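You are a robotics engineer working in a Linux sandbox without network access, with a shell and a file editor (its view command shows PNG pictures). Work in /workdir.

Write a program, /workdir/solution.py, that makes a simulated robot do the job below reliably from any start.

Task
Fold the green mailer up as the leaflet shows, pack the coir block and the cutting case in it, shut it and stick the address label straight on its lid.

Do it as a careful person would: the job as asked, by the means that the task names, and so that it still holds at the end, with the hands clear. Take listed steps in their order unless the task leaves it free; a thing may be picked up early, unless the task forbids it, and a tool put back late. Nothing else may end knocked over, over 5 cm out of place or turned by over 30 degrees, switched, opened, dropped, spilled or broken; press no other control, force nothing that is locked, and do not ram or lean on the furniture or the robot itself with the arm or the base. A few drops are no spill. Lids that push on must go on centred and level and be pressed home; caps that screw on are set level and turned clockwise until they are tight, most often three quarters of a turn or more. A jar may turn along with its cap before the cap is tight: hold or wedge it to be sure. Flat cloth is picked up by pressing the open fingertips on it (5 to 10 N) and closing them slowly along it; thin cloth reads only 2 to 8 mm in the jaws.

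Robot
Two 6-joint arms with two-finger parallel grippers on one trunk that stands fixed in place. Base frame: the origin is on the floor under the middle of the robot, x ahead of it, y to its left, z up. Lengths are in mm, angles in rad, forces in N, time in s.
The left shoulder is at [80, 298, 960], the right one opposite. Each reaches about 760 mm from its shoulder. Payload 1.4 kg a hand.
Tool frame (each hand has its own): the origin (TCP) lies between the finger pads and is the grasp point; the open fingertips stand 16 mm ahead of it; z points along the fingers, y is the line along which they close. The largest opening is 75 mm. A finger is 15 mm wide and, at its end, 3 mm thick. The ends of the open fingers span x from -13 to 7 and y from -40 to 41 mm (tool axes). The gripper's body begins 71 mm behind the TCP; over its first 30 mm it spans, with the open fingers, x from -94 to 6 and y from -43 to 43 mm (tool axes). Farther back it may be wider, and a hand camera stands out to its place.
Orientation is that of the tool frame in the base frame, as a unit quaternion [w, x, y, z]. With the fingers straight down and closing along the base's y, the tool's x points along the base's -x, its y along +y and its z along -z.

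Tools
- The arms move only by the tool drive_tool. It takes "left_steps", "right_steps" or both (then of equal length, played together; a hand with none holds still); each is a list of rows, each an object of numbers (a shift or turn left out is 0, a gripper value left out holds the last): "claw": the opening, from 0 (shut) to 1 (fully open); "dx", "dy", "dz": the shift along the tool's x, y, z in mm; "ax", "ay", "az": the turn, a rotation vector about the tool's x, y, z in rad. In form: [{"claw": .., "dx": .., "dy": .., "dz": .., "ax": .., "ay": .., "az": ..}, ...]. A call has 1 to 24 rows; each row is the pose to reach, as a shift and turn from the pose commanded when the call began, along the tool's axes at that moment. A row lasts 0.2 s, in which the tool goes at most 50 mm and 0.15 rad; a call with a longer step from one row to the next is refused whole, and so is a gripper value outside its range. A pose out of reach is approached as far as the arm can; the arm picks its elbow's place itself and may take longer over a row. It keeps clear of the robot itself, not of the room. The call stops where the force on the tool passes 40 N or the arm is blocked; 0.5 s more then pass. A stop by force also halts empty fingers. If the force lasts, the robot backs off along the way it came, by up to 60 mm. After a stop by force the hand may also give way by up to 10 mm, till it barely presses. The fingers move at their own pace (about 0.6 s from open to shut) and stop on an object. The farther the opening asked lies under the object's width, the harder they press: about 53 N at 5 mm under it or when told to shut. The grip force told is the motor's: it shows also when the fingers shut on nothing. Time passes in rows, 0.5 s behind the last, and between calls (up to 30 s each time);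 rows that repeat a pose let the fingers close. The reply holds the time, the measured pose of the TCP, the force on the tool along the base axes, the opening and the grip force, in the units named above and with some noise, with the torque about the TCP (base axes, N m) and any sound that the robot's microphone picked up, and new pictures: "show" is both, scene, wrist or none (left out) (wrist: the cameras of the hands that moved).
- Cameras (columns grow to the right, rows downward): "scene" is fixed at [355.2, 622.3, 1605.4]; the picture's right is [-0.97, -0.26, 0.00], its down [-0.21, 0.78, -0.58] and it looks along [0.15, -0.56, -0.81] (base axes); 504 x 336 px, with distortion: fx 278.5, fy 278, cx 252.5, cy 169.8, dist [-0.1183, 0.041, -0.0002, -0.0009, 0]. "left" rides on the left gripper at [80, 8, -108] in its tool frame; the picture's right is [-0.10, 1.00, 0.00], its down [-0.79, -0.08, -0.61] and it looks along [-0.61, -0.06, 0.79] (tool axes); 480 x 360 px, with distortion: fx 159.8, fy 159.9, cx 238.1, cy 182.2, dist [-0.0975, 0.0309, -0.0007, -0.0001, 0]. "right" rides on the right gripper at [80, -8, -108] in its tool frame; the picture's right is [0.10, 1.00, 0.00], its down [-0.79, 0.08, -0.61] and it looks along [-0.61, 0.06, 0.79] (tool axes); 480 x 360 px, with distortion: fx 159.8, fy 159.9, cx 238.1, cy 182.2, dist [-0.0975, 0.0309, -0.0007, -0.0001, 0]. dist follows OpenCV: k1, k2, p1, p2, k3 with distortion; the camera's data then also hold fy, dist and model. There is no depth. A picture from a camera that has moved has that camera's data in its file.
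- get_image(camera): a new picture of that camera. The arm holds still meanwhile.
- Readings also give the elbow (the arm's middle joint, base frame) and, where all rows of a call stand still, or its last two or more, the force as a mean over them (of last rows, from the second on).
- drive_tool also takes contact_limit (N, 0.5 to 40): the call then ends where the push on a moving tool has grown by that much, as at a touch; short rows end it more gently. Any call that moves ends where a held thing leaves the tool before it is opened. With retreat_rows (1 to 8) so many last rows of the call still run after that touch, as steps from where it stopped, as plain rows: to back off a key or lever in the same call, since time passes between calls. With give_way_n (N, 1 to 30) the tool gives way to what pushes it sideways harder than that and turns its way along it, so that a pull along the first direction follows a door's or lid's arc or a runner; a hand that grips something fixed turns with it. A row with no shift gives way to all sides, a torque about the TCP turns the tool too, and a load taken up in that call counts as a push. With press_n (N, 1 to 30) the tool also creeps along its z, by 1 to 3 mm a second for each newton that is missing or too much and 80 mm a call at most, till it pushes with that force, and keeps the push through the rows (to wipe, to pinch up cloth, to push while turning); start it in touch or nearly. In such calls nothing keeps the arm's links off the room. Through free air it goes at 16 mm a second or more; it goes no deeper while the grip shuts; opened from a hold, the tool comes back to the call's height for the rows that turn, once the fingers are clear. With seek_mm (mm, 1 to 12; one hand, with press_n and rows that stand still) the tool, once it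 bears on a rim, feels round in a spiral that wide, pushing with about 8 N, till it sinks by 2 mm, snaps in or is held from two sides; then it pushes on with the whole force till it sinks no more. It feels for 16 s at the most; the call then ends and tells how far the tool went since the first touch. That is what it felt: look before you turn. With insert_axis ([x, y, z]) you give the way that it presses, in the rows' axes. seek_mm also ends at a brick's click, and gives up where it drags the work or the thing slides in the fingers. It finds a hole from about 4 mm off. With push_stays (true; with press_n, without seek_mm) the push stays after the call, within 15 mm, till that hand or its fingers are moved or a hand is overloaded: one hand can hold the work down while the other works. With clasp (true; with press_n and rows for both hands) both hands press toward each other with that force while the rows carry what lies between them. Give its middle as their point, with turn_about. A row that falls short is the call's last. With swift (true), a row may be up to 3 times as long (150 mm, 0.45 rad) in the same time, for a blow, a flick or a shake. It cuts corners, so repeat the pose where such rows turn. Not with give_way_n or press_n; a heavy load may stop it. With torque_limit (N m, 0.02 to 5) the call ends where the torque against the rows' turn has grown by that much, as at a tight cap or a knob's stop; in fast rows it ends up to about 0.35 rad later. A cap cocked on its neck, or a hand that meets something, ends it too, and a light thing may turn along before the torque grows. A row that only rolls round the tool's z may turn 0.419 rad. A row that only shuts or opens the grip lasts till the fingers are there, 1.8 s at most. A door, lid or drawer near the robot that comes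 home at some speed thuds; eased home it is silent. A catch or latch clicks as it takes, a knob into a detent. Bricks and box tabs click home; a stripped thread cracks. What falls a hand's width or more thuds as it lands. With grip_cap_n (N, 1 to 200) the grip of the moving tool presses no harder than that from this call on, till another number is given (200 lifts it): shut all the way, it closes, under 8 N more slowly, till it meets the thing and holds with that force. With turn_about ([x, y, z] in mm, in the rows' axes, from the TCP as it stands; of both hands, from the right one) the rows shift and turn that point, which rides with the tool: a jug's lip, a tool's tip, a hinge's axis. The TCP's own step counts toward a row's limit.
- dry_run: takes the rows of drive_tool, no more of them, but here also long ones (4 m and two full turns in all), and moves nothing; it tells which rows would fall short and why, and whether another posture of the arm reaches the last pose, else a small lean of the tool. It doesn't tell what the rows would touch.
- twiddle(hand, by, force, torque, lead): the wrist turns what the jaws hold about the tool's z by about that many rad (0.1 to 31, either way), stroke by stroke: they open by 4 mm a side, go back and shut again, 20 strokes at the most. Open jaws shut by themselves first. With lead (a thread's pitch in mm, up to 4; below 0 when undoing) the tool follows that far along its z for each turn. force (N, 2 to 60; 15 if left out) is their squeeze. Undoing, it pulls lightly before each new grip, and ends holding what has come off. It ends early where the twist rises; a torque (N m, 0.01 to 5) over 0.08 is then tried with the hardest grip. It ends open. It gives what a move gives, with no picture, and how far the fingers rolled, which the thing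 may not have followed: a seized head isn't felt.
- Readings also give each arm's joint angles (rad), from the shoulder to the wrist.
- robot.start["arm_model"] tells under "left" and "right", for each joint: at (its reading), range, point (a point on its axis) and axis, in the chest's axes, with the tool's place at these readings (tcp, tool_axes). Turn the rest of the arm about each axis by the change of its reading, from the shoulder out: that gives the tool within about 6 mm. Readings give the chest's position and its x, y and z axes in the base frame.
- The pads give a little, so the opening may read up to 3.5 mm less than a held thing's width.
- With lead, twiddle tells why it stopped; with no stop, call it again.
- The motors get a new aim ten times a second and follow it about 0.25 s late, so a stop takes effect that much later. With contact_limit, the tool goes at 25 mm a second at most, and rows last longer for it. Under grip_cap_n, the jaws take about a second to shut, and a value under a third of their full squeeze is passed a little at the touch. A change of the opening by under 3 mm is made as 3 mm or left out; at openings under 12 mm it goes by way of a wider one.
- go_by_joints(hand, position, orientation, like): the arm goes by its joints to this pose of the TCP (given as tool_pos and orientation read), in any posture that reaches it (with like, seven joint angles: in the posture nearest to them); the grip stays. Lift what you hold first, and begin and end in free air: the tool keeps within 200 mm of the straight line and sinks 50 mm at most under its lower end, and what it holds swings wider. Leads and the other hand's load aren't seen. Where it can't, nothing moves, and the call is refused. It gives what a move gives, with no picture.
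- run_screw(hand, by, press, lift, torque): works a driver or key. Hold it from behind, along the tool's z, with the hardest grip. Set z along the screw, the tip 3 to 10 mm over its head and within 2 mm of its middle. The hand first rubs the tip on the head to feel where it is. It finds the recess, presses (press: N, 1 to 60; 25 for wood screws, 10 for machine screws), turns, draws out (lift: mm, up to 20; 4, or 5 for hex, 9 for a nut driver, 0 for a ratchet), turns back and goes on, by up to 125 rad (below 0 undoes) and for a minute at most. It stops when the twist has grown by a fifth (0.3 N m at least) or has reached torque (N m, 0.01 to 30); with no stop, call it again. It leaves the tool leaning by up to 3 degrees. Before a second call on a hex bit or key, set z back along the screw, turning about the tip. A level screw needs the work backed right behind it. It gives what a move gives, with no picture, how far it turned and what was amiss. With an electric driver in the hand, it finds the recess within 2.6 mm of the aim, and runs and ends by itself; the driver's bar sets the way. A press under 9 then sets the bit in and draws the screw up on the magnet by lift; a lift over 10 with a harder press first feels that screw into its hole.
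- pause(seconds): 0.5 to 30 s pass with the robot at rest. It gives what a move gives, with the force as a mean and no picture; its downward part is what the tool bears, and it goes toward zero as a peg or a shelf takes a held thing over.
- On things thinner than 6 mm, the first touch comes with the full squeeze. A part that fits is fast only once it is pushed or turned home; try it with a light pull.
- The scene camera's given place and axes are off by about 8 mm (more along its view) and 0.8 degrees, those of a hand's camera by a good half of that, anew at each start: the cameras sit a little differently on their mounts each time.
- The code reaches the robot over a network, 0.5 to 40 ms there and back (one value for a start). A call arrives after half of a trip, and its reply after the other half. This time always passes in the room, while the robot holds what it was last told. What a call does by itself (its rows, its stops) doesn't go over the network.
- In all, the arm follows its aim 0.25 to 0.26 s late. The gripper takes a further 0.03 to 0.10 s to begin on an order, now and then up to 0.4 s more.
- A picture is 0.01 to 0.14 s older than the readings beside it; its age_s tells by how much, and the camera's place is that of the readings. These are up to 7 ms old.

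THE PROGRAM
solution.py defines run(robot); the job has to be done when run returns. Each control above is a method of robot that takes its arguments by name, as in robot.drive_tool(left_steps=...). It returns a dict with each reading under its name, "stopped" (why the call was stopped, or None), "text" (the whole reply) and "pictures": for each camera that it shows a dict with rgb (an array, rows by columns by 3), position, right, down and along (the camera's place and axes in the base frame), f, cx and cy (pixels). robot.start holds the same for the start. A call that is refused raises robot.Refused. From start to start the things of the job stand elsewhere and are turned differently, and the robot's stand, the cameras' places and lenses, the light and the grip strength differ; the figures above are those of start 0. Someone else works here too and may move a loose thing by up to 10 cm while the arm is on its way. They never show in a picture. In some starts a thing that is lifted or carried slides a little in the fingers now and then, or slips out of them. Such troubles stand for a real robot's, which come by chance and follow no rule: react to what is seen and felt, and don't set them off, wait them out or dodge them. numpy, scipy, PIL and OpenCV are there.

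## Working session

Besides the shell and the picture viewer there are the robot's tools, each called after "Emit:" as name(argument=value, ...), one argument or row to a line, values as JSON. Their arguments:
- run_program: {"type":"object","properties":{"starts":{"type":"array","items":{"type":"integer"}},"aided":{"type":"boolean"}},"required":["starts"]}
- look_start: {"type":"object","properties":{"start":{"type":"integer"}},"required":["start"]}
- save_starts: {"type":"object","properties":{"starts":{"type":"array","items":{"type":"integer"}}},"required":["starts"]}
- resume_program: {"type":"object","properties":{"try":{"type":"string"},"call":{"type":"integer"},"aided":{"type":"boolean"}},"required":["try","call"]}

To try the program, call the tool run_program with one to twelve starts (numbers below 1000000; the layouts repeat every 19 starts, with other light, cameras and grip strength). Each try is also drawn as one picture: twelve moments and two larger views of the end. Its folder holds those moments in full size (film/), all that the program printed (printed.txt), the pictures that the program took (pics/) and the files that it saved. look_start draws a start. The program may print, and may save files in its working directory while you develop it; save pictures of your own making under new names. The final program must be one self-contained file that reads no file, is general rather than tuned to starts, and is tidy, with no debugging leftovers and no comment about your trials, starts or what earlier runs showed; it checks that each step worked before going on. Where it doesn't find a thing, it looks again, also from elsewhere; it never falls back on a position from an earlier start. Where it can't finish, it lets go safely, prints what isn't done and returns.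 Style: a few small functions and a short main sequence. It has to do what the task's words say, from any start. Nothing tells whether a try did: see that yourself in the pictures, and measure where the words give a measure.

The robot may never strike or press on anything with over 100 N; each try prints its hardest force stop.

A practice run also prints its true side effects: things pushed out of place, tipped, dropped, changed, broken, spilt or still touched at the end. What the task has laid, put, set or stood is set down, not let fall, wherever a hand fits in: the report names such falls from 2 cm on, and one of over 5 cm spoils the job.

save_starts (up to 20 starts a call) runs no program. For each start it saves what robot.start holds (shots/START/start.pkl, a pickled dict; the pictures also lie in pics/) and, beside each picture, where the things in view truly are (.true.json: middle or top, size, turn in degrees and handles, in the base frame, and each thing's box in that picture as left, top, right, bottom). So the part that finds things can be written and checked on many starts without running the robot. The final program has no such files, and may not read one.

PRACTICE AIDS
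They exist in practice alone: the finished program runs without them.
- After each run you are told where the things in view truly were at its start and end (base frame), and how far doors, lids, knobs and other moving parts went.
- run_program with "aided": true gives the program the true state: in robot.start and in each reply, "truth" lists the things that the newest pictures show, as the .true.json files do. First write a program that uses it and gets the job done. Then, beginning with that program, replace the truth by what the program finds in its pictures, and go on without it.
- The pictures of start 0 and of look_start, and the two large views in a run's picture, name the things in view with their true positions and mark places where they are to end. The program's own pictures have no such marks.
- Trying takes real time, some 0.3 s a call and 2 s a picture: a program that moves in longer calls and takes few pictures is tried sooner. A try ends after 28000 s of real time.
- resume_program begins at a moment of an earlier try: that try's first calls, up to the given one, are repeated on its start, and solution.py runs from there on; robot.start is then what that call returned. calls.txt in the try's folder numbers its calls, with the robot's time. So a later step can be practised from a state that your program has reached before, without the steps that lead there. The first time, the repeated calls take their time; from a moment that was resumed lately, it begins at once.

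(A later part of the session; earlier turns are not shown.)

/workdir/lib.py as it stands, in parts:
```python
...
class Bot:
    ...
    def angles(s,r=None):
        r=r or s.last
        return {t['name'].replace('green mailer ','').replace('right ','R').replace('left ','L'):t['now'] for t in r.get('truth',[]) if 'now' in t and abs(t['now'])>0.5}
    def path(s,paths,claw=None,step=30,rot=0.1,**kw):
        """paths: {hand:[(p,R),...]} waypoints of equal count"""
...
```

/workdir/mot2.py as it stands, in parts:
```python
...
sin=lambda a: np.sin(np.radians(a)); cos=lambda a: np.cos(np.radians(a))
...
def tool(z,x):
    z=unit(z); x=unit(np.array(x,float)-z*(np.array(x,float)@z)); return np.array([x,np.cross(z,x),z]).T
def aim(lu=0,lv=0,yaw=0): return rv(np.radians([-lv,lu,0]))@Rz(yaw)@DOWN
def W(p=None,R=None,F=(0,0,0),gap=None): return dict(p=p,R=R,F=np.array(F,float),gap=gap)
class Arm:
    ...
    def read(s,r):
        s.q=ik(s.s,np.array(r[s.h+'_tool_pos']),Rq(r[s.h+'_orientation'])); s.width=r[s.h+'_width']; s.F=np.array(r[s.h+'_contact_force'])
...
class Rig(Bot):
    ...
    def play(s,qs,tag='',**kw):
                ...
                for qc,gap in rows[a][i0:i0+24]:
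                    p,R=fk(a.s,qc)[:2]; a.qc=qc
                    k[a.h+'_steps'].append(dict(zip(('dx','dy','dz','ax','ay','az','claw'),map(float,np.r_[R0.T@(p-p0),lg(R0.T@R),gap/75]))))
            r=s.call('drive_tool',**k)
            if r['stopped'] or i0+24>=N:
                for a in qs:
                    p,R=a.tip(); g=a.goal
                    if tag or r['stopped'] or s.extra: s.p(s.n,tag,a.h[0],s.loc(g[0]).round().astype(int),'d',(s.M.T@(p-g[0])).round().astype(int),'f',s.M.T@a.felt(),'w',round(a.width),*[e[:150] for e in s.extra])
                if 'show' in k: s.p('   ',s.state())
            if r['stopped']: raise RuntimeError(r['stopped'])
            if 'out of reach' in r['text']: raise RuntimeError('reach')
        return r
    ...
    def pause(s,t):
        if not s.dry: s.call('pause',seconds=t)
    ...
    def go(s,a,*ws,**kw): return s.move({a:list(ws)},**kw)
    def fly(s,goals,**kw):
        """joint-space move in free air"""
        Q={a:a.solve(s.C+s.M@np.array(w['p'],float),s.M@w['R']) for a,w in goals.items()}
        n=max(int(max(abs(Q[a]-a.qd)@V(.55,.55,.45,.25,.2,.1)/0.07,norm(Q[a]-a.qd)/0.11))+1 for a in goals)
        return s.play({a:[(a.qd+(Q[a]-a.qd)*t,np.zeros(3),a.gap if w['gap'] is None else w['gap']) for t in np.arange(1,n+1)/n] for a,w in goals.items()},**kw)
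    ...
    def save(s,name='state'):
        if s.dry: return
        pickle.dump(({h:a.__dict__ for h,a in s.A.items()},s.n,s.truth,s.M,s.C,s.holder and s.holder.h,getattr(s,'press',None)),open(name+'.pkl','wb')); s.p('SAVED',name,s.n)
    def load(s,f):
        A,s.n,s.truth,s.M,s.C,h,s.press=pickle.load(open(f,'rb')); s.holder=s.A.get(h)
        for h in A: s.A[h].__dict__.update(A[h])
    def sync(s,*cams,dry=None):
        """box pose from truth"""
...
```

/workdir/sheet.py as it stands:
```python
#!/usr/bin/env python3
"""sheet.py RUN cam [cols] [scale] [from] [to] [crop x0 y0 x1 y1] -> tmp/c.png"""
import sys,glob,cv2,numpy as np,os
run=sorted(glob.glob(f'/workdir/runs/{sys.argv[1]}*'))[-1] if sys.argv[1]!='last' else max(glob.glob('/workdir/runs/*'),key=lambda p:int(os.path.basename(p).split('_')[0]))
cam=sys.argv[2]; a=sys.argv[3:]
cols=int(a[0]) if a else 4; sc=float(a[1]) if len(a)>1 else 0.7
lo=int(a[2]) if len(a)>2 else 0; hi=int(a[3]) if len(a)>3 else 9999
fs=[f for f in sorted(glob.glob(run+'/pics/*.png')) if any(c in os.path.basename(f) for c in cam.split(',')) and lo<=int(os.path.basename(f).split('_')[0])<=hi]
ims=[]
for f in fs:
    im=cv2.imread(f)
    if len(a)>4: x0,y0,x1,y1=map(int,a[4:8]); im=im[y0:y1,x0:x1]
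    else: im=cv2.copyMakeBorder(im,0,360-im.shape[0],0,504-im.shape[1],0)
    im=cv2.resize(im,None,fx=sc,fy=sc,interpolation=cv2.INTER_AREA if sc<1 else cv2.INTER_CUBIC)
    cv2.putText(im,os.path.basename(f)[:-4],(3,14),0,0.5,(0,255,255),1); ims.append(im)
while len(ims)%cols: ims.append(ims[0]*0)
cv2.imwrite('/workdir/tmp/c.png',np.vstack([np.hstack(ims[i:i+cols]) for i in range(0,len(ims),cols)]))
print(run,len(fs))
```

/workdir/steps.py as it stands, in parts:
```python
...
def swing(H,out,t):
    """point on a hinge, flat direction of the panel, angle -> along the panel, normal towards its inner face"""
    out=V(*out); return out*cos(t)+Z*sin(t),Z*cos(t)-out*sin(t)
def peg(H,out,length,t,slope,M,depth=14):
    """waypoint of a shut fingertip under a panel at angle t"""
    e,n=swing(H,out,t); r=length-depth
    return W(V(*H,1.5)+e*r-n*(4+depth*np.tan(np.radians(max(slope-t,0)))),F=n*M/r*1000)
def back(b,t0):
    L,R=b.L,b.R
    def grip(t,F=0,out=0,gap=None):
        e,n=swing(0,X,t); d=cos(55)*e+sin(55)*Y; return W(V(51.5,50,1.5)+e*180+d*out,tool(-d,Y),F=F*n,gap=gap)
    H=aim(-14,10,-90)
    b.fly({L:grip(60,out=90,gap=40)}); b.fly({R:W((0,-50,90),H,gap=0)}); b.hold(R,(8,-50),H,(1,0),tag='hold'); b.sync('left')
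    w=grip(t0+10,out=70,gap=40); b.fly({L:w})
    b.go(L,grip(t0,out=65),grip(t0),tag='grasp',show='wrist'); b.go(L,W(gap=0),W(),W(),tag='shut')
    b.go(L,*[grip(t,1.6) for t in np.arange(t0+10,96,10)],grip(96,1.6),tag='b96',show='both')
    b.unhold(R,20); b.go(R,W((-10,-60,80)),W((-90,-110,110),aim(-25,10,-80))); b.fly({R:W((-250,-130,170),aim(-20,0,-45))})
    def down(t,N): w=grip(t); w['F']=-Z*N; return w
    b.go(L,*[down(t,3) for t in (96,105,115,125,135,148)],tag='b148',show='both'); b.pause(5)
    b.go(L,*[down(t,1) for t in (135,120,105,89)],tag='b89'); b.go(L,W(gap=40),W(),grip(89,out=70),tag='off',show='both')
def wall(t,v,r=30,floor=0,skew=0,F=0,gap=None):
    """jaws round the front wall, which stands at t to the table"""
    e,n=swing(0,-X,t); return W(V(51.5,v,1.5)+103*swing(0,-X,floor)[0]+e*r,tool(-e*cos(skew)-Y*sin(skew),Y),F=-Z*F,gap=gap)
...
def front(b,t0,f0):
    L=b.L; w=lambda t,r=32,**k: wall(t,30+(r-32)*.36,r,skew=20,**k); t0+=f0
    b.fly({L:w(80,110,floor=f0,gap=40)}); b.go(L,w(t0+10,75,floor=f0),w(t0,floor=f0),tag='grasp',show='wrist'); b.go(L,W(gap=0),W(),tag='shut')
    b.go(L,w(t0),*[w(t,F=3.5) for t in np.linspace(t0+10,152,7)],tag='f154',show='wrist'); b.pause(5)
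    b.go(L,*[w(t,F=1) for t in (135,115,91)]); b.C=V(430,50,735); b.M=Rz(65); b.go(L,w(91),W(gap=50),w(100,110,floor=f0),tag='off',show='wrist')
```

Emit:
resume_program(
  try="030_start0",
  call=42,
  aided=true,
)

```text
start 0: the program ran to its end; ended at 143 s after 27 calls; force stops 0; side effects: none; picture: runs/033_start0/film.png
truly, at the start (base frame, mm): green mailer middle [463.0, 121.0, 736.0], turned -82.0 degrees; coir block middle [461.0, 426.0, 743.0], turned -86.0 degrees; green mailer inside top [467.0, 121.0, 738.0], turned -82.0 degrees; cutting case middle [566.0, 416.0, 743.0], turned 76.0 degrees; address label middle [530.0, -239.0, 810.0], turned -115.0 degrees; green mailer right front ear middle [399.0, -3.0, 736.0], turned to -0.0 degrees (shut 90.0, open 0.0); green mailer front wall middle [383.0, 110.0, 736.0], turned to 0.0 degrees (shut 90.0, open 0.0); green mailer right outer wall middle [480.0, -3.0, 736.0], turned to -0.0 degrees (shut 90.0, open 0.0); green mailer left front ear middle [369.0, 224.0, 736.0], turned to -0.0 degrees (shut 90.0, open 0.0); green mailer right wall top middle [484.0, -36.0, 736.0], turned to -0.0 degrees (shut 90.0, open 0.0); green mailer right inner wall middle [488.0, -68.0, 736.0], turned to -0.0 degrees (shut 90.0, open 0.0); green mailer left wall top middle [442.0, 278.0, 736.0], turned to -0.0 degrees (shut 90.0, open 0.0); green mailer left inner wall middle [438.0, 310.0, 736.0], turned to -0.0 degrees (shut 90.0, open 0.0); green mailer left outer wall middle [446.0, 245.0, 736.0], turned to -0.0 degrees (shut 90.0, open 0.0); green mailer right back ear middle [557.0, 18.0, 736.0], turned to 0.0 degrees (shut 90.0, open 0.0); green mailer left back ear middle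 [527.0, 245.0, 736.0], turned to 0.0 degrees (shut 90.0, open 0.0)
truly, at the end (base frame, mm): green mailer middle [426.0, 67.0, 736.0], turned -25.0 degrees; coir block middle [461.0, 426.0, 743.0], turned -86.0 degrees; green mailer inside top [428.0, 71.0, 738.0], turned -25.0 degrees; cutting case middle [566.0, 416.0, 743.0], turned 76.0 degrees; address label middle [530.0, -239.0, 810.0], turned -115.0 degrees; green mailer left lid wing middle [360.0, 176.0, 844.0], turned to 1.3 degrees (shut 90.0, open 0.0); green mailer tuck flap middle [461.0, 141.0, 919.0], turned to -0.6 degrees (shut 90.0, open 0.0); green mailer lid middle [456.0, 131.0, 844.0], turned to 3.2 degrees (shut 90.0, open 0.0); green mailer left back ear middle [347.0, 168.0, 764.0], turned to -1.2 degrees (shut 90.0, open 0.0); label feeder middle [573.0, -259.0, 772.0], turned -115.0 degrees; green mailer back wall middle [450.0, 119.0, 766.0], turned to 78.5 degrees (shut 90.0, open 0.0); green mailer left front ear middle [298.0, 64.0, 764.0], turned to -8.1 degrees (shut 90.0, open 0.0); green mailer left outer wall middle [312.0, 121.0, 736.0], turned to -0.0 degrees (shut 90.0, open 0.0); green mailer left wall top middle [283.0, 135.0, 736.0], turned to -0.9 degrees (shut 90.0, open 0.0); green mailer left inner wall middle [254.0, 148.0, 735.0], turned to -1.3 degrees (shut 90.0, open 0.0); green mailer right lid wing middle [552.0, 86.0, 844.0], turned to 0.5 degrees (shut 90.0, open 0.0)
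truly, parts that move: green mailer right front ear turns from 90 (shut) to 0 (open) degrees: -0 at the start, -21.6 to -0 on the way, -8.1 at the end; green mailer front wall turns from 90 (shut) to 0 (open) degrees: 0 at the start, 0 to 146 on the way, 83.1 at the end; green mailer right outer wall turns from 90 (shut) to 0 (open) degrees: -0 at the start, -0.2 to 1.2 on the way, 0.3 at the end; green mailer left front ear turns from 90 (shut) to 0 (open) degrees: -0 at the start, -21.6 to -0 on the way, -8.1 at the end; green mailer right wall top turns from 90 (shut) to 0 (open) degrees: -0 at the start, -0 to -0 on the way, 0 at the end; green mailer right inner wall turns from 90 (shut) to 0 (open) degrees: -0 at the start, -0 to -0 on the way, -0 at the end; green mailer left wall top turns from 90 (shut) to 0 (open) degrees: -0 at the start, -1.3 to -0 on the way, -0.9 at the end; green mailer left inner wall turns from 90 (shut) to 0 (open) degrees: -0 at the start, -1.3 to -0 on the way, -1.3 at the end
```

```bash
cd /workdir; ./ll; ./sheet.py last left,right,scene 5 0.5
```

```text
/workdir/runs/033_start0
44 grasp l [-63 30 62] d [0 -2 1] f [0.1 0.1 -0.1] w 40
 front:38 Louter:1 Lwall top:-1 back:19 Linner:-1 Router:1 | box [431 95 753] 51.0 tilt 19
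45 shut l [-63 30 62] d [-1 -3 0] f [-0. 0.2 0.1] w 2
46 f154 l [-23 30 17] d [3 -1 12] f [-3.2 -2.2 -5.8] w 3
 front:142 Lfront ear:-8 Louter:2 back:19 Lwall top:-1 Rfront ear:-8 Linner:-1 Router:1 | box [435 101 743] 52.0 tilt 8
49 off l [-27 58 143] d [1 2 1] f [-0.5 -0.5 -0.7] w 50
 Lfront ear:-8 front:83 Louter:1 Lwall top:-1 Linner:-1 Rfront ear:-8 back:18 Router:1 Llid wing:1 | box [431 66 753] 64.0 tilt 18
50 pic left Lfront ear:-8 front:83 Louter:1 Lwall top:-1 Linner:-1 Rfront ear:-8 back:18 Router:1 Llid wing:1 | box [431 66 753] 64.0 tilt 18
51 pic right Lfront ear:-8 front:83 Louter:1 Lwall top:-1 Linner:-1 Rfront ear:-8 back:18 Router:1 Llid wing:1 | box [431 66 753] 64.0 tilt 18
sync [431. 66. 735.] 63.6
SAVED s4 51
55 hold r [8 -50 3] d [-1 2 -3] f [0.8 0. -13.1] w 0
56 pic left Router:1 front:83 back:18 Rfront ear:-8 Louter:1 Llid wing:1 | box [430 64 736] 64.0 tilt 0
sync [429.8 63.8 735. ] 63.4
58 grasp l [222 50 60] d [0 -2 3] f [-0.7 4.2 -2.1] w 40
 tuck flap:1 Router:1 front:83 back:18 Rfront ear:-8 Llid wing:1 | box [430 64 736] 64.0 tilt 0
59 shut l [222 50 60] d [-2 0 0] f [-0.6 4.6 -1.9] w 2
60 b96 l [33 50 181] d [8 -2 1] f [-2.8 2.8 1.2] w 2
 tuck flap:4 back:85 Router:1 front:83 Llid wing:1 Rfront ear:-8 lid:8 | box [428 61 736] 66.0 tilt 0
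64 b148 l [-101 50 97] d [-3 -2 1] f [0.2 1. -3.6] w 2
 tuck flap:-4 Llid wing:1 lid:15 Lfront ear:-8 front:83 Louter:-1 Lback ear:-2 back:137 Lwall top:-1 Linner:-1 | box [430 64 737] 64.0 tilt 1
66 b89 l [55 50 181] d [1 -1 2] f [-0.4 -0.7 -1.8] w 2
67 off l [55 107 222] d [0 -1 2] f [-0.1 -0.4 -0.8] w 40
 Llid wing:1 tuck flap:-1 lid:3 Lback ear:-1 back:78 Lfront ear:-8 Lwall top:-1 Linner:-1 | box [426 67 736] 65.0 tilt 0
68 pic left Llid wing:1 tuck flap:-1 lid:3 Lback ear:-1 back:78 Lfront ear:-8 Lwall top:-1 Linner:-1 | box [426 67 736] 65.0 tilt 0
69 pic right Llid wing:1 tuck flap:-1 lid:3 Lback ear:-1 back:78 Lfront ear:-8 Lwall top:-1 Linner:-1 | box [426 67 736] 65.0 tilt 0
sync [426.1 67.4 735. ] 65.2
SAVED s5 69
/workdir/runs/033_start0 16
```

View /workdir/tmp/c.png

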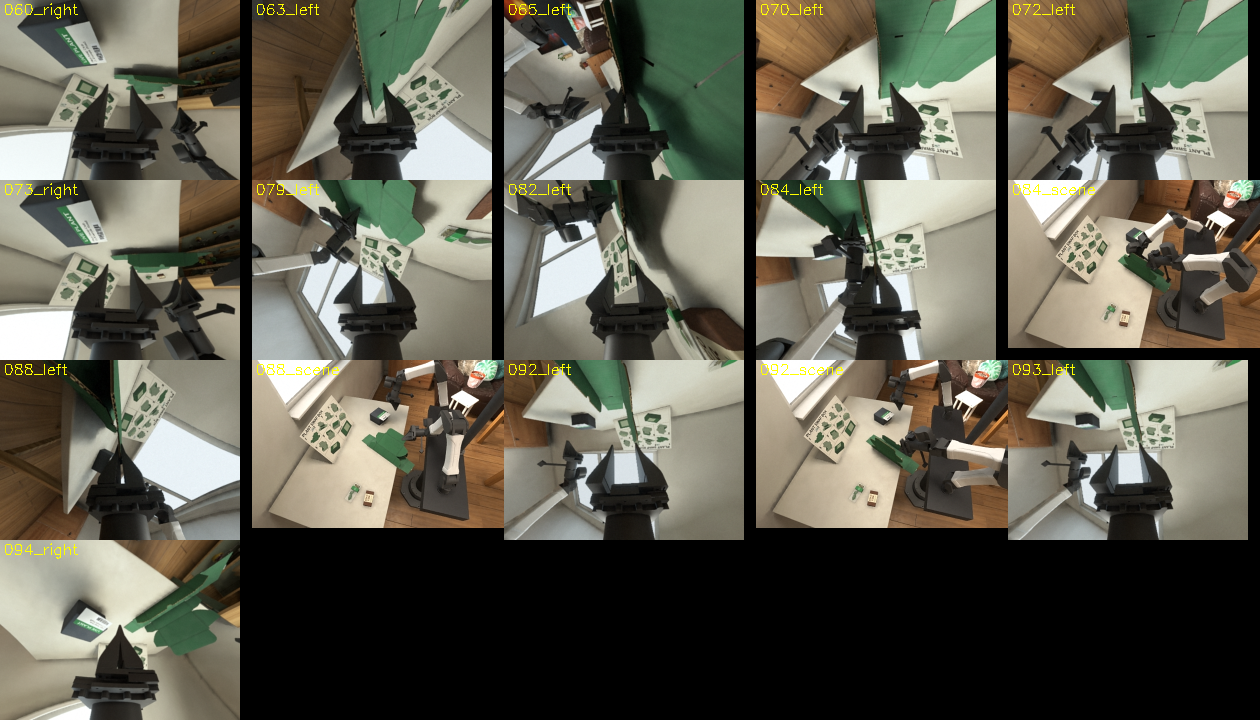

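```bash
cd /workdir
python3 - <<'E'
s=open('/workdir/steps.py').read()
s=s.replace("""b.go(L,*[down(t,1) for t in (135,120,105,89)],tag='b89'); b.go(L,W(gap=40),W(),grip(89,out=70),tag='off',show='both')""",
"""b.go(L,*[down(t,1) for t in (135,120,105,89)],tag='b89')
    for f in (.33,.67,1): b.C=V(430,50+100*f,735); b.M=Rz(65*(1-f)); b.go(L,grip(89),tag='carry')
    b.go(L,W(gap=40),W(),grip(89,out=70),tag='off',show='both')""")
s=s.replace("(96,105,115,125,135,148)],tag='b148'","(96,105,115,125,135,145,156)],tag='b148'").replace("down(t,3)","down(t,3+(t>130)*2)")
s=s.replace("*[w(t,F=3.5) for t in np.linspace(t0+10,152,7)]","*[w(t,F=3.5+(t>125)*3.5) for t in np.linspace(t0+10,152,7)]")
s+='''def pinch(b,a,t0):
    """jaws round the upright front wall"""
    def w(t,out=0,**k):
        e,n=swing(0,-X,t); d=e*cos(40)+Y*a.s*sin(40); return W(V(-51.5,45*a.s,1.5)+e*30+d*out,tool(-d,Y*a.s),**k)
    b.fly({a:w(t0,110,gap=36)}); b.go(a,w(t0),tag='pinch',show='wrist'); b.go(a,W(gap=0),W(),w(90),tag='shut')
    return w(90)
def ear(b,a,g,top=172):
    """g: -1 front, +1 back"""
    s=a.s; H=V(51.5*g,92.4*s,28)
    def w(t,F=0,r=34,up=0,off=5):
        e=Y*s*cos(t)-X*g*sin(t); n=-X*g*cos(t)-Y*s*sin(t)
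        R=aim(0,40*s,-90*s) if g<0 else aim(np.interp(t,(0,90,170),(-10,-38,-45)),s*np.interp(t,(0,90,170),(50,28,5)))
        return W(H+e*r-n*off+Z*up,R,F=n*F,gap=0)
    b.fly({a:w(-25,r=75,up=70)}); b.go(a,w(-25,r=55,up=10),w(-25,off=8),tag='ear',show='wrist')
    b.go(a,*[w(t,2.5) for t in (0,25,50,70,90)],step=10,tag='e90',show='wrist')
    b.go(a,*[w(t,2.5) for t in (110,130,150)],w(top,4),step=10,tag='etop',show='wrist'); b.pause(4)
    b.go(a,w(150,1),w(125),w(125,up=60),step=12,tag='eoff',show='wrist')
def side(b,a,h,hold):
    s=a.s; out=Y*s; R=lambda lean: Rx(-lean*s)@aim(-30)
    arc=lambda t,M: {**peg((-5,95.7*s),out,123.3,t,47,M,depth=17),'R':R(np.interp(t,(0,90),(48,25)))}
    b.fly({a:W((-5,250*s,60),R(48),gap=0)})
    b.go(h,W(F=-Z),W(hold['p']+Z*32),tag='lift',show='wrist')
    b.go(a,W((-5,245*s,12)),W((-5,200*s,10)),step=12,tag='under',show='wrist')
    b.go(h,hold,W(F=-Z*12),step=10,tag='press')
    b.go(a,*[arc(t,.17) for t in (12,25,40,55,70,88)],step=12,tag='s90',show='wrist')
    def fork(f,gap=None,F=3.5):
        e,n=swing(0,out,f); B=V(-5,94*s,62)+e*43-n*3; gap=99-B[1]*s if gap is None else gap
        return W(B+out*gap/2,R(np.interp(f,(90,150),(25,0))),F=(n if f<180 else -Z*cos(f-180))*F,gap=gap)
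    b.go(a,*[fork(f,0) for f in (100,115,130,150)],step=8,tag='s150',show='wrist')
    b.go(a,fork(155,25),fork(160,52),fork(180,54),fork(195,50),step=8,tag='s195',show='wrist')
    b.go(a,*[fork(f) for f in (210,225,240)],step=8,tag='s240',show='wrist')
    b.go(a,fork(255),W((-5,92.3*s,22),gap=0),W(),W(),step=8,tag='s270',show='wrist'); b.pause(2)
    b.go(a,W(gap=36),W()); b.back(a,90,tag='off',show='both')
'''
open('/workdir/steps.py','w').write(s)
E
cat > solution.py <<'E'
import sys
sys.path.insert(0,'/workdir')
from steps import *
def run(robot):
    b=Rig(robot); b.load('/workdir/runs/033_start0/s4.pkl')
    back(b,19); b.sync('left','right'); b.save('s5')
    b.ang=dict(front=90,back=85); b.skip=()
    hold=pinch(b,b.R,83 if b.dry else b.truth['front wall']['now']); b.go(b.R,W(F=-Z*12),tag='press'); b.sync('left','right'); b.save('s6')
    b.skip=('Lbear',); ear(b,b.L,1); b.sync('left'); b.ang['Lbear']=100; b.skip=('Lfear',); ear(b,b.L,-1); b.sync('left'); b.save('s7')
    b.ang['Lfear']=100; b.skip=()
    if b.dry: side(b,b.L,b.R,hold)
E
./dry.py | tail -38
```

```text
         gap  125 | l [244 107 108] low 84 mar 11(j4)
grasp    gap  146 | l [222  50  60] low 32 mar 6(j4)
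shut     gap  146 | l [222  50  60] low 32 mar 8(j4)
b96      gap   44 | l [ 33  50 181] low 51 mar 11(j4)
         gap   36 | r [  8 -50  23] low 65 mar 47(j2)
         gap   33 | r [ -90 -110  110] low 104 mar 44(j3)
         gap  128 | r [-250 -130  170] low 167 mar 35(j3)
b148     gap   95 | l [-113   50   75] low 51 mar 17(j4) BODY -17
b89      gap   93 | l [ 55  50 181] low 61 mar 20(j4) BODY 4
carry    gap  205 | l [ 55  50 181] low 163 mar 33(j2)
carry    gap  224 | l [ 55  50 181] low 163 mar 35(j4)
carry    gap  282 | l [ 55  50 181] low 163 mar 16(j3)
off      gap  312 | l [ 55 107 222] low 163 mar -7(j3)
         gap  139 | r [ -65 -116  115] low 134 mar 38(j3)
pinch    gap   94 | r [-55 -45  31] low 50 mar 63(j4) near 9 tip-/front
shut     gap   91 | r [-52 -45  32] low 50 mar 60(j4) near -6 fin-/front
press    gap   91 | r [-52 -45  32] low 53 mar 60(j4) near -2 fin-/front
         gap   95 | l [ 88 158  98] low 113 mar -5(j3) near 10 tip+/Lwing
ear      gap  124 | l [ 73 120  28] low 43 mar 22(j3) near 12 plate/Lwing
e90      gap   89 | l [18 97 28] low 37 mar 34(j4) near 6 fin-/Lwing
etop     gap   36 | l [42 59 28] low 35 mar 34(j2) near 3 plate/Lwing
eoff     gap   41 | l [21 77 88] low 36 mar 34(j2) near 6 plate/Lwing
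         gap   60 | l [-88 158  98] low 98 mar 8(j5)
ear      gap   84 | l [-73 120  28] low 50 mar 9(j5)
e90      gap   68 | l [-17  97  28] low 50 mar 17(j5)
etop     gap   39 | l [-42  59  28] low 50 mar 26(j5) near -5 fin-/front
eoff     gap   41 | l [-21  77  88] low 50 mar 29(j5) near -1 fin-/front
         gap   70 | l [ -5 250  60] low 71 mar 31(j4)
lift     gap  177 | r [-52 -45  63] low 53 mar 60(j4) near -2 fin-/front
under    gap  169 | l [ -5 200  10] low 21 mar 31(j4)
press    gap  166 | r [-52 -45  32] low 53 mar 60(j4) near -2 fin-/front
s90      gap   85 | l [ -5 103 108] low 23 mar 34(j4)
s150     gap   25 | l [-5 58 86] low 133 mar 44(j2)
s195     gap   30 | l [-5 77 54] low 101 mar 43(j2) near 12 fin+/Lfear
s240     gap   36 | l [-5 84 26] low 73 mar 41(j2) near 8 fin+/Lfear
s270     gap   48 | l [-5 92 22] low 68 mar 41(j2) near -6 fin-/Lfear
         gap   49 | l [-5 92 22] low 69 mar 41(j2) near -1 tip-/Lfear
off      gap   49 | l [-50  92 100] low 69 mar 37(j2) near 8 tip-/Lbear
```

```bash
cd /workdir; python3 - <<'E'
s=open('/workdir/steps.py').read()
s=s.replace("(96,105,115,125,135,145,156)","(96,105,115,125,135,145,151)").replace("b.C=V(430,50+100*f,735); b.M=Rz(65*(1-f))","b.C=V(430,50+100*f,735); b.M=Rz(65-60*f)")
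s=s.replace("grip(89,out=70),tag='off',show='both')","grip(89,out=50),tag='off',show='both'); b.fly({L:W((0,200,200),aim(-20,35,-30))})")
s=s.replace("(-10,-38,-45)","(-12,-42,-52)").replace("(50,28,5)","(52,30,8)").replace("w(-25,r=75,up=70)","w(-15,r=85,up=50)")
s=s.replace("b.fly({L:grip(60,out=90,gap=40)});","b.fly({L:grip(60,out=90,gap=40)}); ")
open('/workdir/steps.py','w').write(s)
E
./dry.py | tail -31 | head -19
```

```text
b89      gap   96 | l [ 55  50 181] low 74 mar 23(j4) BODY 14
carry    gap  205 | l [ 55  50 181] low 163 mar 33(j2)
carry    gap  225 | l [ 55  50 181] low 163 mar 37(j4)
carry    gap  276 | l [ 55  50 181] low 163 mar 25(j3)
off      gap  317 | l [ 55  91 210] low 163 mar 9(j3)
         gap  307 | l [  0 200 200] low 194 mar 11(j3)
         gap  194 | r [ -65 -116  115] low 134 mar 38(j3)
pinch    gap  122 | r [-55 -45  31] low 50 mar 59(j4) near 9 tip-/front
shut     gap  122 | r [-52 -45  31] low 50 mar 57(j4) near -6 fin-/front
press    gap  132 | r [-52 -45  31] low 53 mar 57(j4) near -2 fin-/front
         gap  134 | l [ 78 173  78] low 89 mar 31(j3)
ear      gap  124 | l [ 73 120  28] low 39 mar 32(j4) near 14 plate/Lwing
e90      gap   93 | l [18 97 28] low 26 mar 29(j2) near 10 fin-/Lwing
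etop     gap   39 | l [42 59 28] low 15 mar 26(j2) near 6 tip+/back
eoff     gap   44 | l [21 77 88] low 17 mar 26(j2) near 12 tip+/back
         gap   64 | l [-78 173  78] low 81 mar 11(j5)
ear      gap   84 | l [-73 120  28] low 50 mar 14(j5)
e90      gap   68 | l [-17  97  28] low 50 mar 24(j5)
etop     gap   39 | l [-42  59  28] low 50 mar 33(j5) near -5 fin-/front
```

Emit:
resume_program(
  try="033_start0",
  call=51,
  aided=true,
)

```text
start 0: the program crashed; ended at 133 s after 13 calls; force stops 0; side effects: swap box flap is still touched; picture: runs/034_start0/film.png
truly, at the start (base frame, mm): green mailer middle [463.0, 121.0, 736.0], turned -82.0 degrees; coir block middle [461.0, 426.0, 743.0], turned -86.0 degrees; green mailer inside top [467.0, 121.0, 738.0], turned -82.0 degrees; cutting case middle [566.0, 416.0, 743.0], turned 76.0 degrees; address label middle [530.0, -239.0, 810.0], turned -115.0 degrees; green mailer right front ear middle [399.0, -3.0, 736.0], turned to -0.0 degrees (shut 90.0, open 0.0); green mailer front wall middle [383.0, 110.0, 736.0], turned to 0.0 degrees (shut 90.0, open 0.0); green mailer right outer wall middle [480.0, -3.0, 736.0], turned to -0.0 degrees (shut 90.0, open 0.0); green mailer left front ear middle [369.0, 224.0, 736.0], turned to -0.0 degrees (shut 90.0, open 0.0); green mailer right wall top middle [484.0, -36.0, 736.0], turned to -0.0 degrees (shut 90.0, open 0.0); green mailer right inner wall middle [488.0, -68.0, 736.0], turned to -0.0 degrees (shut 90.0, open 0.0); green mailer left wall top middle [442.0, 278.0, 736.0], turned to -0.0 degrees (shut 90.0, open 0.0); green mailer left inner wall middle [438.0, 310.0, 736.0], turned to -0.0 degrees (shut 90.0, open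 0.0); green mailer left outer wall middle [446.0, 245.0, 736.0], turned to -0.0 degrees (shut 90.0, open 0.0); green mailer right back ear middle [557.0, 18.0, 736.0], turned to 0.0 degrees (shut 90.0, open 0.0); green mailer left back ear middle [527.0, 245.0, 736.0], turned to 0.0 degrees (shut 90.0, open 0.0)
truly, at the end (base frame, mm): green mailer middle [431.0, 61.0, 737.0], turned -25.0 degrees; coir block middle [461.0, 426.0, 743.0], turned -86.0 degrees; green mailer inside top [433.0, 65.0, 738.0], turned -25.0 degrees; cutting case middle [566.0, 416.0, 743.0], turned 76.0 degrees; address label middle [530.0, -239.0, 810.0], turned -115.0 degrees; green mailer tuck flap middle [386.0, -35.0, 828.0], turned to -6.1 degrees (shut 90.0, open 0.0); green mailer left lid wing middle [319.0, 71.0, 795.0], turned to 1.3 degrees (shut 90.0, open 0.0); green mailer left front ear middle [302.0, 57.0, 764.0], turned to -8.1 degrees (shut 90.0, open 0.0); green mailer lid middle [415.0, 27.0, 796.0], turned to 18.5 degrees (shut 90.0, open 0.0); green mailer front wall middle [408.0, 12.0, 766.0], turned to 83.1 degrees (shut 90.0, open 0.0); green mailer left outer wall middle [317.0, 115.0, 736.0], turned to -0.3 degrees (shut 90.0, open 0.0); green mailer left back ear middle [340.0, 139.0, 756.0], turned to -3.5 degrees (shut 90.0, open 0.0); green mailer back wall middle [443.0, 88.0, 756.0], turned to 138.1 degrees (shut 90.0, open 0.0); green mailer left wall top middle [287.0, 128.0, 736.0], turned to -0.9 degrees (shut 90.0, open 0.0); green mailer right lid wing middle [511.0, -18.0, 796.0], turned to 0.5 degrees (shut 90.0, open 0.0); green mailer left inner wall middle [259.0, 142.0, 735.0], turned to -1.3 degrees (shut 90.0, open 0.0)
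truly, parts that move: green mailer right front ear turns from 90 (shut) to 0 (open) degrees: -0 at the start, -21.6 to -0 on the way, -8.1 at the end; green mailer front wall turns from 90 (shut) to 0 (open) degrees: 0 at the start, 0 to 146 on the way, 83.1 at the end; green mailer right outer wall turns from 90 (shut) to 0 (open) degrees: -0 at the start, -0 to 1 on the way, 0.4 at the end; green mailer left front ear turns from 90 (shut) to 0 (open) degrees: -0 at the start, -21.6 to -0 on the way, -8.1 at the end; green mailer right wall top turns from 90 (shut) to 0 (open) degrees: -0 at the start, -0 to -0 on the way, 0 at the end; green mailer right inner wall turns from 90 (shut) to 0 (open) degrees: -0 at the start, -0 to -0 on the way, -0 at the end; green mailer left wall top turns from 90 (shut) to 0 (open) degrees: -0 at the start, -1.3 to -0 on the way, -0.9 at the end; green mailer left inner wall turns from 90 (shut) to 0 (open) degrees: -0 at the start, -1.3 to -0 on the way, -1.3 at the end
Traceback (most recent call last):
  File "solution.py", line 6, in run
    back(b,19); b.sync('left','right'); b.save('s5')
    ~~~~^^^^^^
  File "/workdir/steps.py", line 35, in back
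    b.go(L,*[down(t,3+(t>130)*2) for t in (96,105,115,125,135,145,151)],tag='b148',show='both'); b.pause(5)
    ~~~~^^^^^^^^^^^^^^^^^^^^^^^^^^^^^^^^^^^^^^^^^^^^^^^^^^^^^^^^^^^^^^^^^^^^^^^^^^^^^^^^^^^^^^^
  File "/workdir/mot2.py", line 98, in go
    def go(s,a,*ws,**kw): return s.move({a:list(ws)},**kw)
                                 ~~~~~~^^^^^^^^^^^^^^^^^^^
  File "/workdir/mot2.py", line 97, in move
    return s.play(qs,**kw)
           ~~~~~~^^^^^^^^^
  File "/workdir/mot2.py", line 71, in play
    if 'out of reach' in r['text']: raise RuntimeError('reach')
                                    ^^^^^^^^^^^^^^^^^^^^^^^^^^^
RuntimeError: reach
```

```bash
cd /workdir; ./ll | tail -n +9; ./sheet.py last left,right 5 0.5 95
```

```text
 tuck flap:4 back:85 Router:1 front:83 Llid wing:1 Rfront ear:-8 lid:8 | box [428 60 737] 66.0 tilt 0
64 b148 l [-106 50 89] d [-2 -2 1] f [0.6 0.3 -4. ] w 2 left hand out of reach, approached as far as the arm can: row 14 (row 14: the arm would meet the robot's body; short by 4.0 mm and 0.017 rad)
 tuck flap:-6 Llid wing:1 Lfront ear:-8 lid:18 front:83 Lback ear:-4 back:138 Lwall top:-1 Linner:-1 | box [431 61 737] 65.0 tilt 0Traceback (most recent call last):
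  File "/workdir/./sheet.py", line 17, in <module>
    cv2.imwrite('/workdir/tmp/c.png',np.vstack([np.hstack(ims[i:i+cols]) for i in range(0,len(ims),cols)]))
                                     ~~~~~~~~~^^^^^^^^^^^^^^^^^^^^^^^^^^^^^^^^^^^^^^^^^^^^^^^^^^^^^^^^^^^^
    return _nx.concatenate(arrs, 0, dtype=dtype, casting=casting)
           ~~~~~~~~~~~~~~~^^^^^^^^^^^^^^^^^^^^^^^^^^^^^^^^^^^^^^^
ValueError: need at least one array to concatenate
```

View /workdir/tmp/c.png

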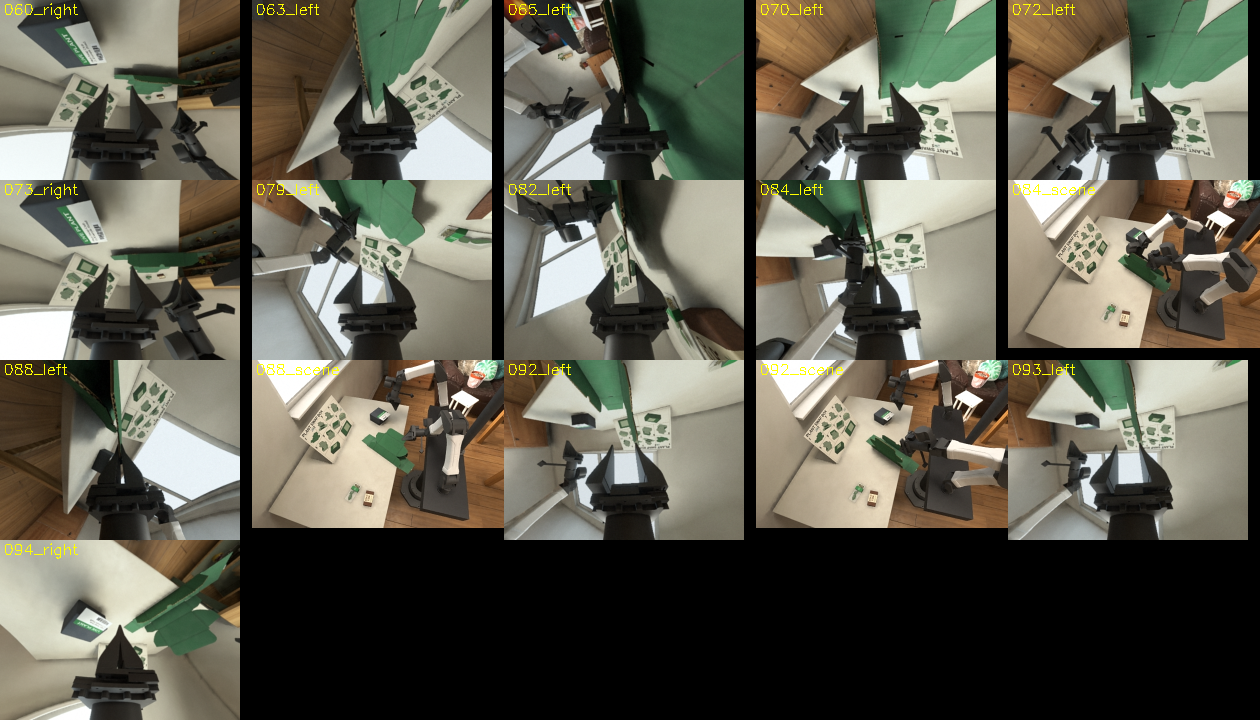

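```bash
cd /workdir; sed -i 's/(96,105,115,125,135,145,151)/(96,105,115,125,135,146)/' steps.py; sed -i "s/^cv2.imwrite/if not ims: ims=[np.zeros((8,8,3),np.uint8)]*cols\ncv2.imwrite/" sheet.py
```

```text
(no output)
```

Emit:
resume_program(
  try="033_start0",
  call=51,
  aided=true,
)

```text
start 0: the program crashed; ended at 151 s after 22 calls; force stops 0; side effects: none; picture: runs/035_start0/film.png
truly, at the start (base frame, mm): green mailer middle [463.0, 121.0, 736.0], turned -82.0 degrees; coir block middle [461.0, 426.0, 743.0], turned -86.0 degrees; green mailer inside top [467.0, 121.0, 738.0], turned -82.0 degrees; cutting case middle [566.0, 416.0, 743.0], turned 76.0 degrees; address label middle [530.0, -239.0, 810.0], turned -115.0 degrees; green mailer right front ear middle [399.0, -3.0, 736.0], turned to -0.0 degrees (shut 90.0, open 0.0); green mailer front wall middle [383.0, 110.0, 736.0], turned to 0.0 degrees (shut 90.0, open 0.0); green mailer right outer wall middle [480.0, -3.0, 736.0], turned to -0.0 degrees (shut 90.0, open 0.0); green mailer left front ear middle [369.0, 224.0, 736.0], turned to -0.0 degrees (shut 90.0, open 0.0); green mailer right wall top middle [484.0, -36.0, 736.0], turned to -0.0 degrees (shut 90.0, open 0.0); green mailer right inner wall middle [488.0, -68.0, 736.0], turned to -0.0 degrees (shut 90.0, open 0.0); green mailer left wall top middle [442.0, 278.0, 736.0], turned to -0.0 degrees (shut 90.0, open 0.0); green mailer left inner wall middle [438.0, 310.0, 736.0], turned to -0.0 degrees (shut 90.0, open 0.0); green mailer left outer wall middle [446.0, 245.0, 736.0], turned to -0.0 degrees (shut 90.0, open 0.0); green mailer right back ear middle [557.0, 18.0, 736.0], turned to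 0.0 degrees (shut 90.0, open 0.0); green mailer left back ear middle [527.0, 245.0, 736.0], turned to 0.0 degrees (shut 90.0, open 0.0)
truly, at the end (base frame, mm): green mailer middle [426.0, 151.0, 736.0], turned -84.0 degrees; coir block middle [461.0, 426.0, 743.0], turned -86.0 degrees; green mailer inside top [430.0, 151.0, 738.0], turned -84.0 degrees; cutting case middle [566.0, 416.0, 743.0], turned 76.0 degrees; address label middle [530.0, -239.0, 810.0], turned -115.0 degrees; green mailer left lid wing middle [486.0, 264.0, 844.0], turned to 1.3 degrees (shut 90.0, open 0.0); green mailer left inner wall middle [406.0, 340.0, 737.0], turned to -0.6 degrees (shut 90.0, open 0.0); label feeder middle [573.0, -259.0, 772.0], turned -115.0 degrees; green mailer left back ear middle [471.0, 271.0, 764.0], turned to -1.1 degrees (shut 90.0, open 0.0); green mailer left front ear middle [356.0, 259.0, 764.0], turned to -8.1 degrees (shut 90.0, open 0.0); green mailer left wall top middle [409.0, 308.0, 737.0], turned to -0.4 degrees (shut 90.0, open 0.0); green mailer tuck flap middle [511.0, 160.0, 918.0], turned to 0.3 degrees (shut 90.0, open 0.0); green mailer left outer wall middle [413.0, 276.0, 737.0], turned to 0.6 degrees (shut 90.0, open 0.0); green mailer lid middle [498.0, 159.0, 844.0], turned to 1.4 degrees (shut 90.0, open 0.0); green mailer right inner wall middle [447.0, -38.0, 738.0], turned to -0.0 degrees (shut 90.0, open 0.0); green mailer back wall middle [483.0, 157.0, 766.0], turned to 78.6 degrees (shut 90.0, open 0.0)
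truly, parts that move: green mailer right front ear turns from 90 (shut) to 0 (open) degrees: -0 at the start, -8.1 to -0 on the way, -8.1 at the end; green mailer front wall turns from 90 (shut) to 0 (open) degrees: 0 at the start, 0 to 83.2 on the way, 83.1 at the end; green mailer right outer wall turns from 90 (shut) to 0 (open) degrees: -0 at the start, -0 to 0.7 on the way, 0.4 at the end; green mailer left front ear turns from 90 (shut) to 0 (open) degrees: -0 at the start, -8.1 to -0 on the way, -8.1 at the end; green mailer right wall top turns from 90 (shut) to 0 (open) degrees: -0 at the start, -0 to -0 on the way, 0 at the end; green mailer right inner wall turns from 90 (shut) to 0 (open) degrees: -0 at the start, -0 to -0 on the way, -0 at the end; green mailer left wall top turns from 90 (shut) to 0 (open) degrees: -0 at the start, -0.9 to -0 on the way, -0.4 at the end; green mailer left inner wall turns from 90 (shut) to 0 (open) degrees: -0 at the start, -1.3 to -0 on the way, -0.6 at the end
Traceback (most recent call last):
  File "solution.py", line 8, in run
    hold=pinch(b,b.R,83 if b.dry else b.truth['front wall']['now']); b.go(b.R,W(F=-Z*12),tag='press'); b.sync('left','right'); b.save('s6')
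                                      ~~~~~~~^^^^^^^^^^^^^^
KeyError: 'front wall'
```

```bash
cd /workdir; sed -i "s/s.p('   ',s.state())/s.p('   ',s.state())/; s/if 'now' in t and abs(t\['now'\])>0.5/if 'now' in t and abs(t['now'])>2.5/" lib.py mot2.py; ./ll | tail -n +11 | sed -E 's/ [A-Za-z]+( [a-z]+)?:-?[012]\b//g'; ./sheet.py last left,right 5 0.5 95
```

```text
 tuck flap:-6 lid:14 Lfront ear:-8 front:83 back:137 | box [432 59 737] 65.0 tilt 0
66 b89 l [55 50 181] d [0 -1 1] f [-0.4 0.3 -1.1] w 2
67 carry l [55 50 181] d [1 -1 1] f [-0.3 0.9 0.3] w 2
68 carry l [55 50 181] d [1 -1 0] f [-0.3 0.5 0.2] w 2
69 carry l [55 50 181] d [-2 0 0] f [-0.2 0.3 0. ] w 2
70 off l [55 91 210] d [-1 -1 -1] f [0. 0.5 0.4] w 40
 back:79 Lfront ear:-8 front:83 | box [426 151 736] 6.0 tilt 0
72 pic left Lfront ear:-8 back:79 | box [426 151 736] 6.0 tilt 0
73 pic right Lfront ear:-8 back:79 | box [426 151 736] 6.0 tilt 0
sync [426.5 151.1 735. ] 6.3
SAVED s5 73
/workdir/runs/035_start0 3
```

View /workdir/tmp/c.png

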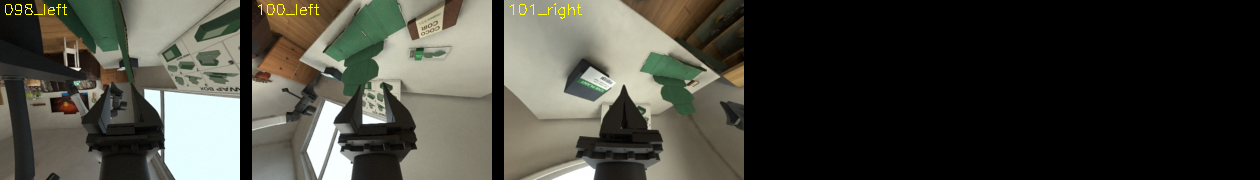

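```bash
cd /workdir; cat > solution.py <<'E'
import sys
sys.path.insert(0,'/workdir')
from steps import *
def run(robot):
    b=Rig(robot); b.load('/workdir/runs/035_start0/s5.pkl')
    hold=pinch(b,b.R,83); b.C=V(430,80,735); b.M=Rz(0); b.go(b.R,hold); b.go(b.R,W(F=-Z*12),tag='press'); b.sync('left','right'); b.save('s6')
    ear(b,b.L,1); b.sync('left'); ear(b,b.L,-1); b.sync('left'); b.save('s7')
E
```

```text
(no output)
```

Emit:
resume_program(
  try="035_start0",
  call=73,
  aided=true,
)

```text
start 0: the program ran to its end; ended at 193 s after 21 calls; force stops 0; side effects: swap box is still touched; swap box front is still touched; picture: runs/036_start0/film.png
truly, at the start (base frame, mm): green mailer middle [463.0, 121.0, 736.0], turned -82.0 degrees; coir block middle [461.0, 426.0, 743.0], turned -86.0 degrees; green mailer inside top [467.0, 121.0, 738.0], turned -82.0 degrees; cutting case middle [566.0, 416.0, 743.0], turned 76.0 degrees; address label middle [530.0, -239.0, 810.0], turned -115.0 degrees; green mailer right front ear middle [399.0, -3.0, 736.0], turned to -0.0 degrees (shut 90.0, open 0.0); green mailer front wall middle [383.0, 110.0, 736.0], turned to 0.0 degrees (shut 90.0, open 0.0); green mailer right outer wall middle [480.0, -3.0, 736.0], turned to -0.0 degrees (shut 90.0, open 0.0); green mailer left front ear middle [369.0, 224.0, 736.0], turned to -0.0 degrees (shut 90.0, open 0.0); green mailer right wall top middle [484.0, -36.0, 736.0], turned to -0.0 degrees (shut 90.0, open 0.0); green mailer right inner wall middle [488.0, -68.0, 736.0], turned to -0.0 degrees (shut 90.0, open 0.0); green mailer left wall top middle [442.0, 278.0, 736.0], turned to -0.0 degrees (shut 90.0, open 0.0); green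 mailer left inner wall middle [438.0, 310.0, 736.0], turned to -0.0 degrees (shut 90.0, open 0.0); green mailer left outer wall middle [446.0, 245.0, 736.0], turned to -0.0 degrees (shut 90.0, open 0.0); green mailer right back ear middle [557.0, 18.0, 736.0], turned to 0.0 degrees (shut 90.0, open 0.0); green mailer left back ear middle [527.0, 245.0, 736.0], turned to 0.0 degrees (shut 90.0, open 0.0)
truly, at the end (base frame, mm): green mailer middle [420.0, 33.0, 737.0], turned -94.0 degrees; coir block middle [461.0, 426.0, 743.0], turned -86.0 degrees; green mailer inside top [424.0, 33.0, 738.0], turned -94.0 degrees; cutting case middle [566.0, 416.0, 743.0], turned 76.0 degrees; address label middle [530.0, -239.0, 810.0], turned -115.0 degrees; green mailer front wall middle [370.0, 36.0, 766.0], turned to 93.2 degrees (shut 90.0, open 0.0); green mailer right front ear middle [360.0, -78.0, 765.0], turned to -8.0 degrees (shut 90.0, open 0.0); green mailer left front ear middle [396.0, 138.0, 763.0], turned to 59.8 degrees (shut 90.0, open 0.0); green mailer right outer wall middle [412.0, -92.0, 737.0], turned to 0.5 degrees (shut 90.0, open 0.0); green mailer left back ear middle [474.0, 137.0, 769.0], turned to 50.9 degrees (shut 90.0, open 0.0); green mailer left outer wall middle [428.0, 158.0, 736.0], turned to -0.0 degrees (shut 90.0, open 0.0); green mailer left wall top middle [430.0, 191.0, 737.0], turned to 0.3 degrees (shut 90.0, open 0.0); green mailer right wall top middle [410.0, -125.0, 737.0], turned to 0.0 degrees (shut 90.0, open 0.0); green mailer left lid wing middle [523.0, 133.0, 836.0], turned to 0.1 degrees (shut 90.0, open 0.0); green mailer back wall middle [484.0, 29.0, 764.0], turned to 65.6 degrees (shut 90.0, open 0.0); green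 mailer left inner wall middle [432.0, 223.0, 737.0], turned to 0.0 degrees (shut 90.0, open 0.0)
truly, parts that move: green mailer right front ear turns from 90 (shut) to 0 (open) degrees: -0 at the start, -8.1 to -0 on the way, -8 at the end; green mailer front wall turns from 90 (shut) to 0 (open) degrees: 0 at the start, 0 to 93.5 on the way, 93.2 at the end; green mailer right outer wall turns from 90 (shut) to 0 (open) degrees: -0 at the start, -0 to 0.8 on the way, 0.5 at the end; green mailer left front ear turns from 90 (shut) to 0 (open) degrees: -0 at the start, -8.1 to 60.1 on the way, 59.8 at the end; green mailer right wall top turns from 90 (shut) to 0 (open) degrees: -0 at the start, -0 to -0 on the way, 0 at the end; green mailer right inner wall turns from 90 (shut) to 0 (open) degrees: -0 at the start, -0 to -0 on the way, -0 at the end; green mailer left wall top turns from 90 (shut) to 0 (open) degrees: -0 at the start, -0.9 to 0.3 on the way, 0.3 at the end; green mailer left inner wall turns from 90 (shut) to 0 (open) degrees: -0 at the start, -1.3 to -0 on the way, 0 at the end
```

```bash
cd /workdir; ./ll; ./sheet.py last left,right 5 0.5 102
```

```text
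/workdir/runs/036_start0
75 pinch r [-55 -45 31] d [0 1 -2] f [-0.5 -0.9 1.3] w 36
 Rfront ear:-8 front:83 back:79 Lfront ear:-8 | box [427 151 736] 6.0 tilt 0
76 shut r [-52 -45 31] d [1 2 1] f [-0.2 -0.3 0.2] w 2
78 press r [-52 -45 31] d [-1 0 -4] f [-0.5 -1.1 -9.8] w 2
79 pic left front:90 Rfront ear:-8 back:77 Lfront ear:-8 | box [431 82 737] 0.0 tilt 0
80 pic right front:90 Rfront ear:-8 back:77 Lfront ear:-8 | box [431 82 737] 0.0 tilt 0
sync [431.4 82. 735. ] 0.0
SAVED s6 80
82 ear l [73 120 28] d [-2 0 -3] f [-0.8 1. 0.6] w 0
 Lback ear:4 front:90 Rfront ear:-8 back:77 Lfront ear:-8 | box [431 82 737] 0.0 tilt 0
83 e90 l [18 97 28] d [2 4 0] f [0.1 -3. -1.1] w 0
 Lback ear:76 front:91 Rfront ear:-8 Lfront ear:-8 Llid wing:8 back:93 | box [433 79 738] -1.0 tilt 2
84 etop l [42 59 28] d [18 1 16] f [0. -0.5 1. ] w 0
 Lback ear:90 front:93 Rfront ear:-8 back:51 Lfront ear:-8 | box [416 47 736] -3.0 tilt 0
86 eoff l [21 77 88] d [1 1 1] f [0. -0.1 -0.2] w 0
 front:93 Rfront ear:-8 Lback ear:51 Lfront ear:-8 back:65 | box [416 47 736] -3.0 tilt 0
87 pic left front:93 Rfront ear:-8 Lback ear:51 Lfront ear:-8 back:65 | box [416 47 736] -3.0 tilt 0
sync [415.8 46.6 735. ] -2.9
89 ear l [-73 120 28] d [2 0 0] f [0. 0.4 0.2] w 0
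 Lfront ear:-8 front:94 Rfront ear:-8 Lback ear:51 back:65 | box [416 47 736] -3.0 tilt 0
90 e90 l [-18 97 28] d [-9 10 -1] f [1.5 -5.2 -3.6] w 0
 Lfront ear:52 front:93 Rfront ear:-8 Lback ear:51 back:65 | box [420 41 736] -4.0 tilt 0
91 etop l [-42 59 28] d [11 36 -1] f [-2.9 -11.1 -7.9] w 0
 Lfront ear:59 front:93 Rfront ear:-8 Lback ear:51 back:66 | box [420 34 736] -3.0 tilt 0
93 eoff l [-21 77 88] d [2 6 -1] f [0.1 -1.3 -0.8] w 0
 front:93 Rfront ear:-8 Lfront ear:60 Lback ear:51 back:66 | box [420 33 737] -4.0 tilt 0
94 pic left front:93 Rfront ear:-8 Lfront ear:60 Lback ear:51 back:66 | box [420 33 737] -4.0 tilt 0
sync [420.2 33. 735. ] -3.4
SAVED s7 94
/workdir/runs/036_start0 14
```

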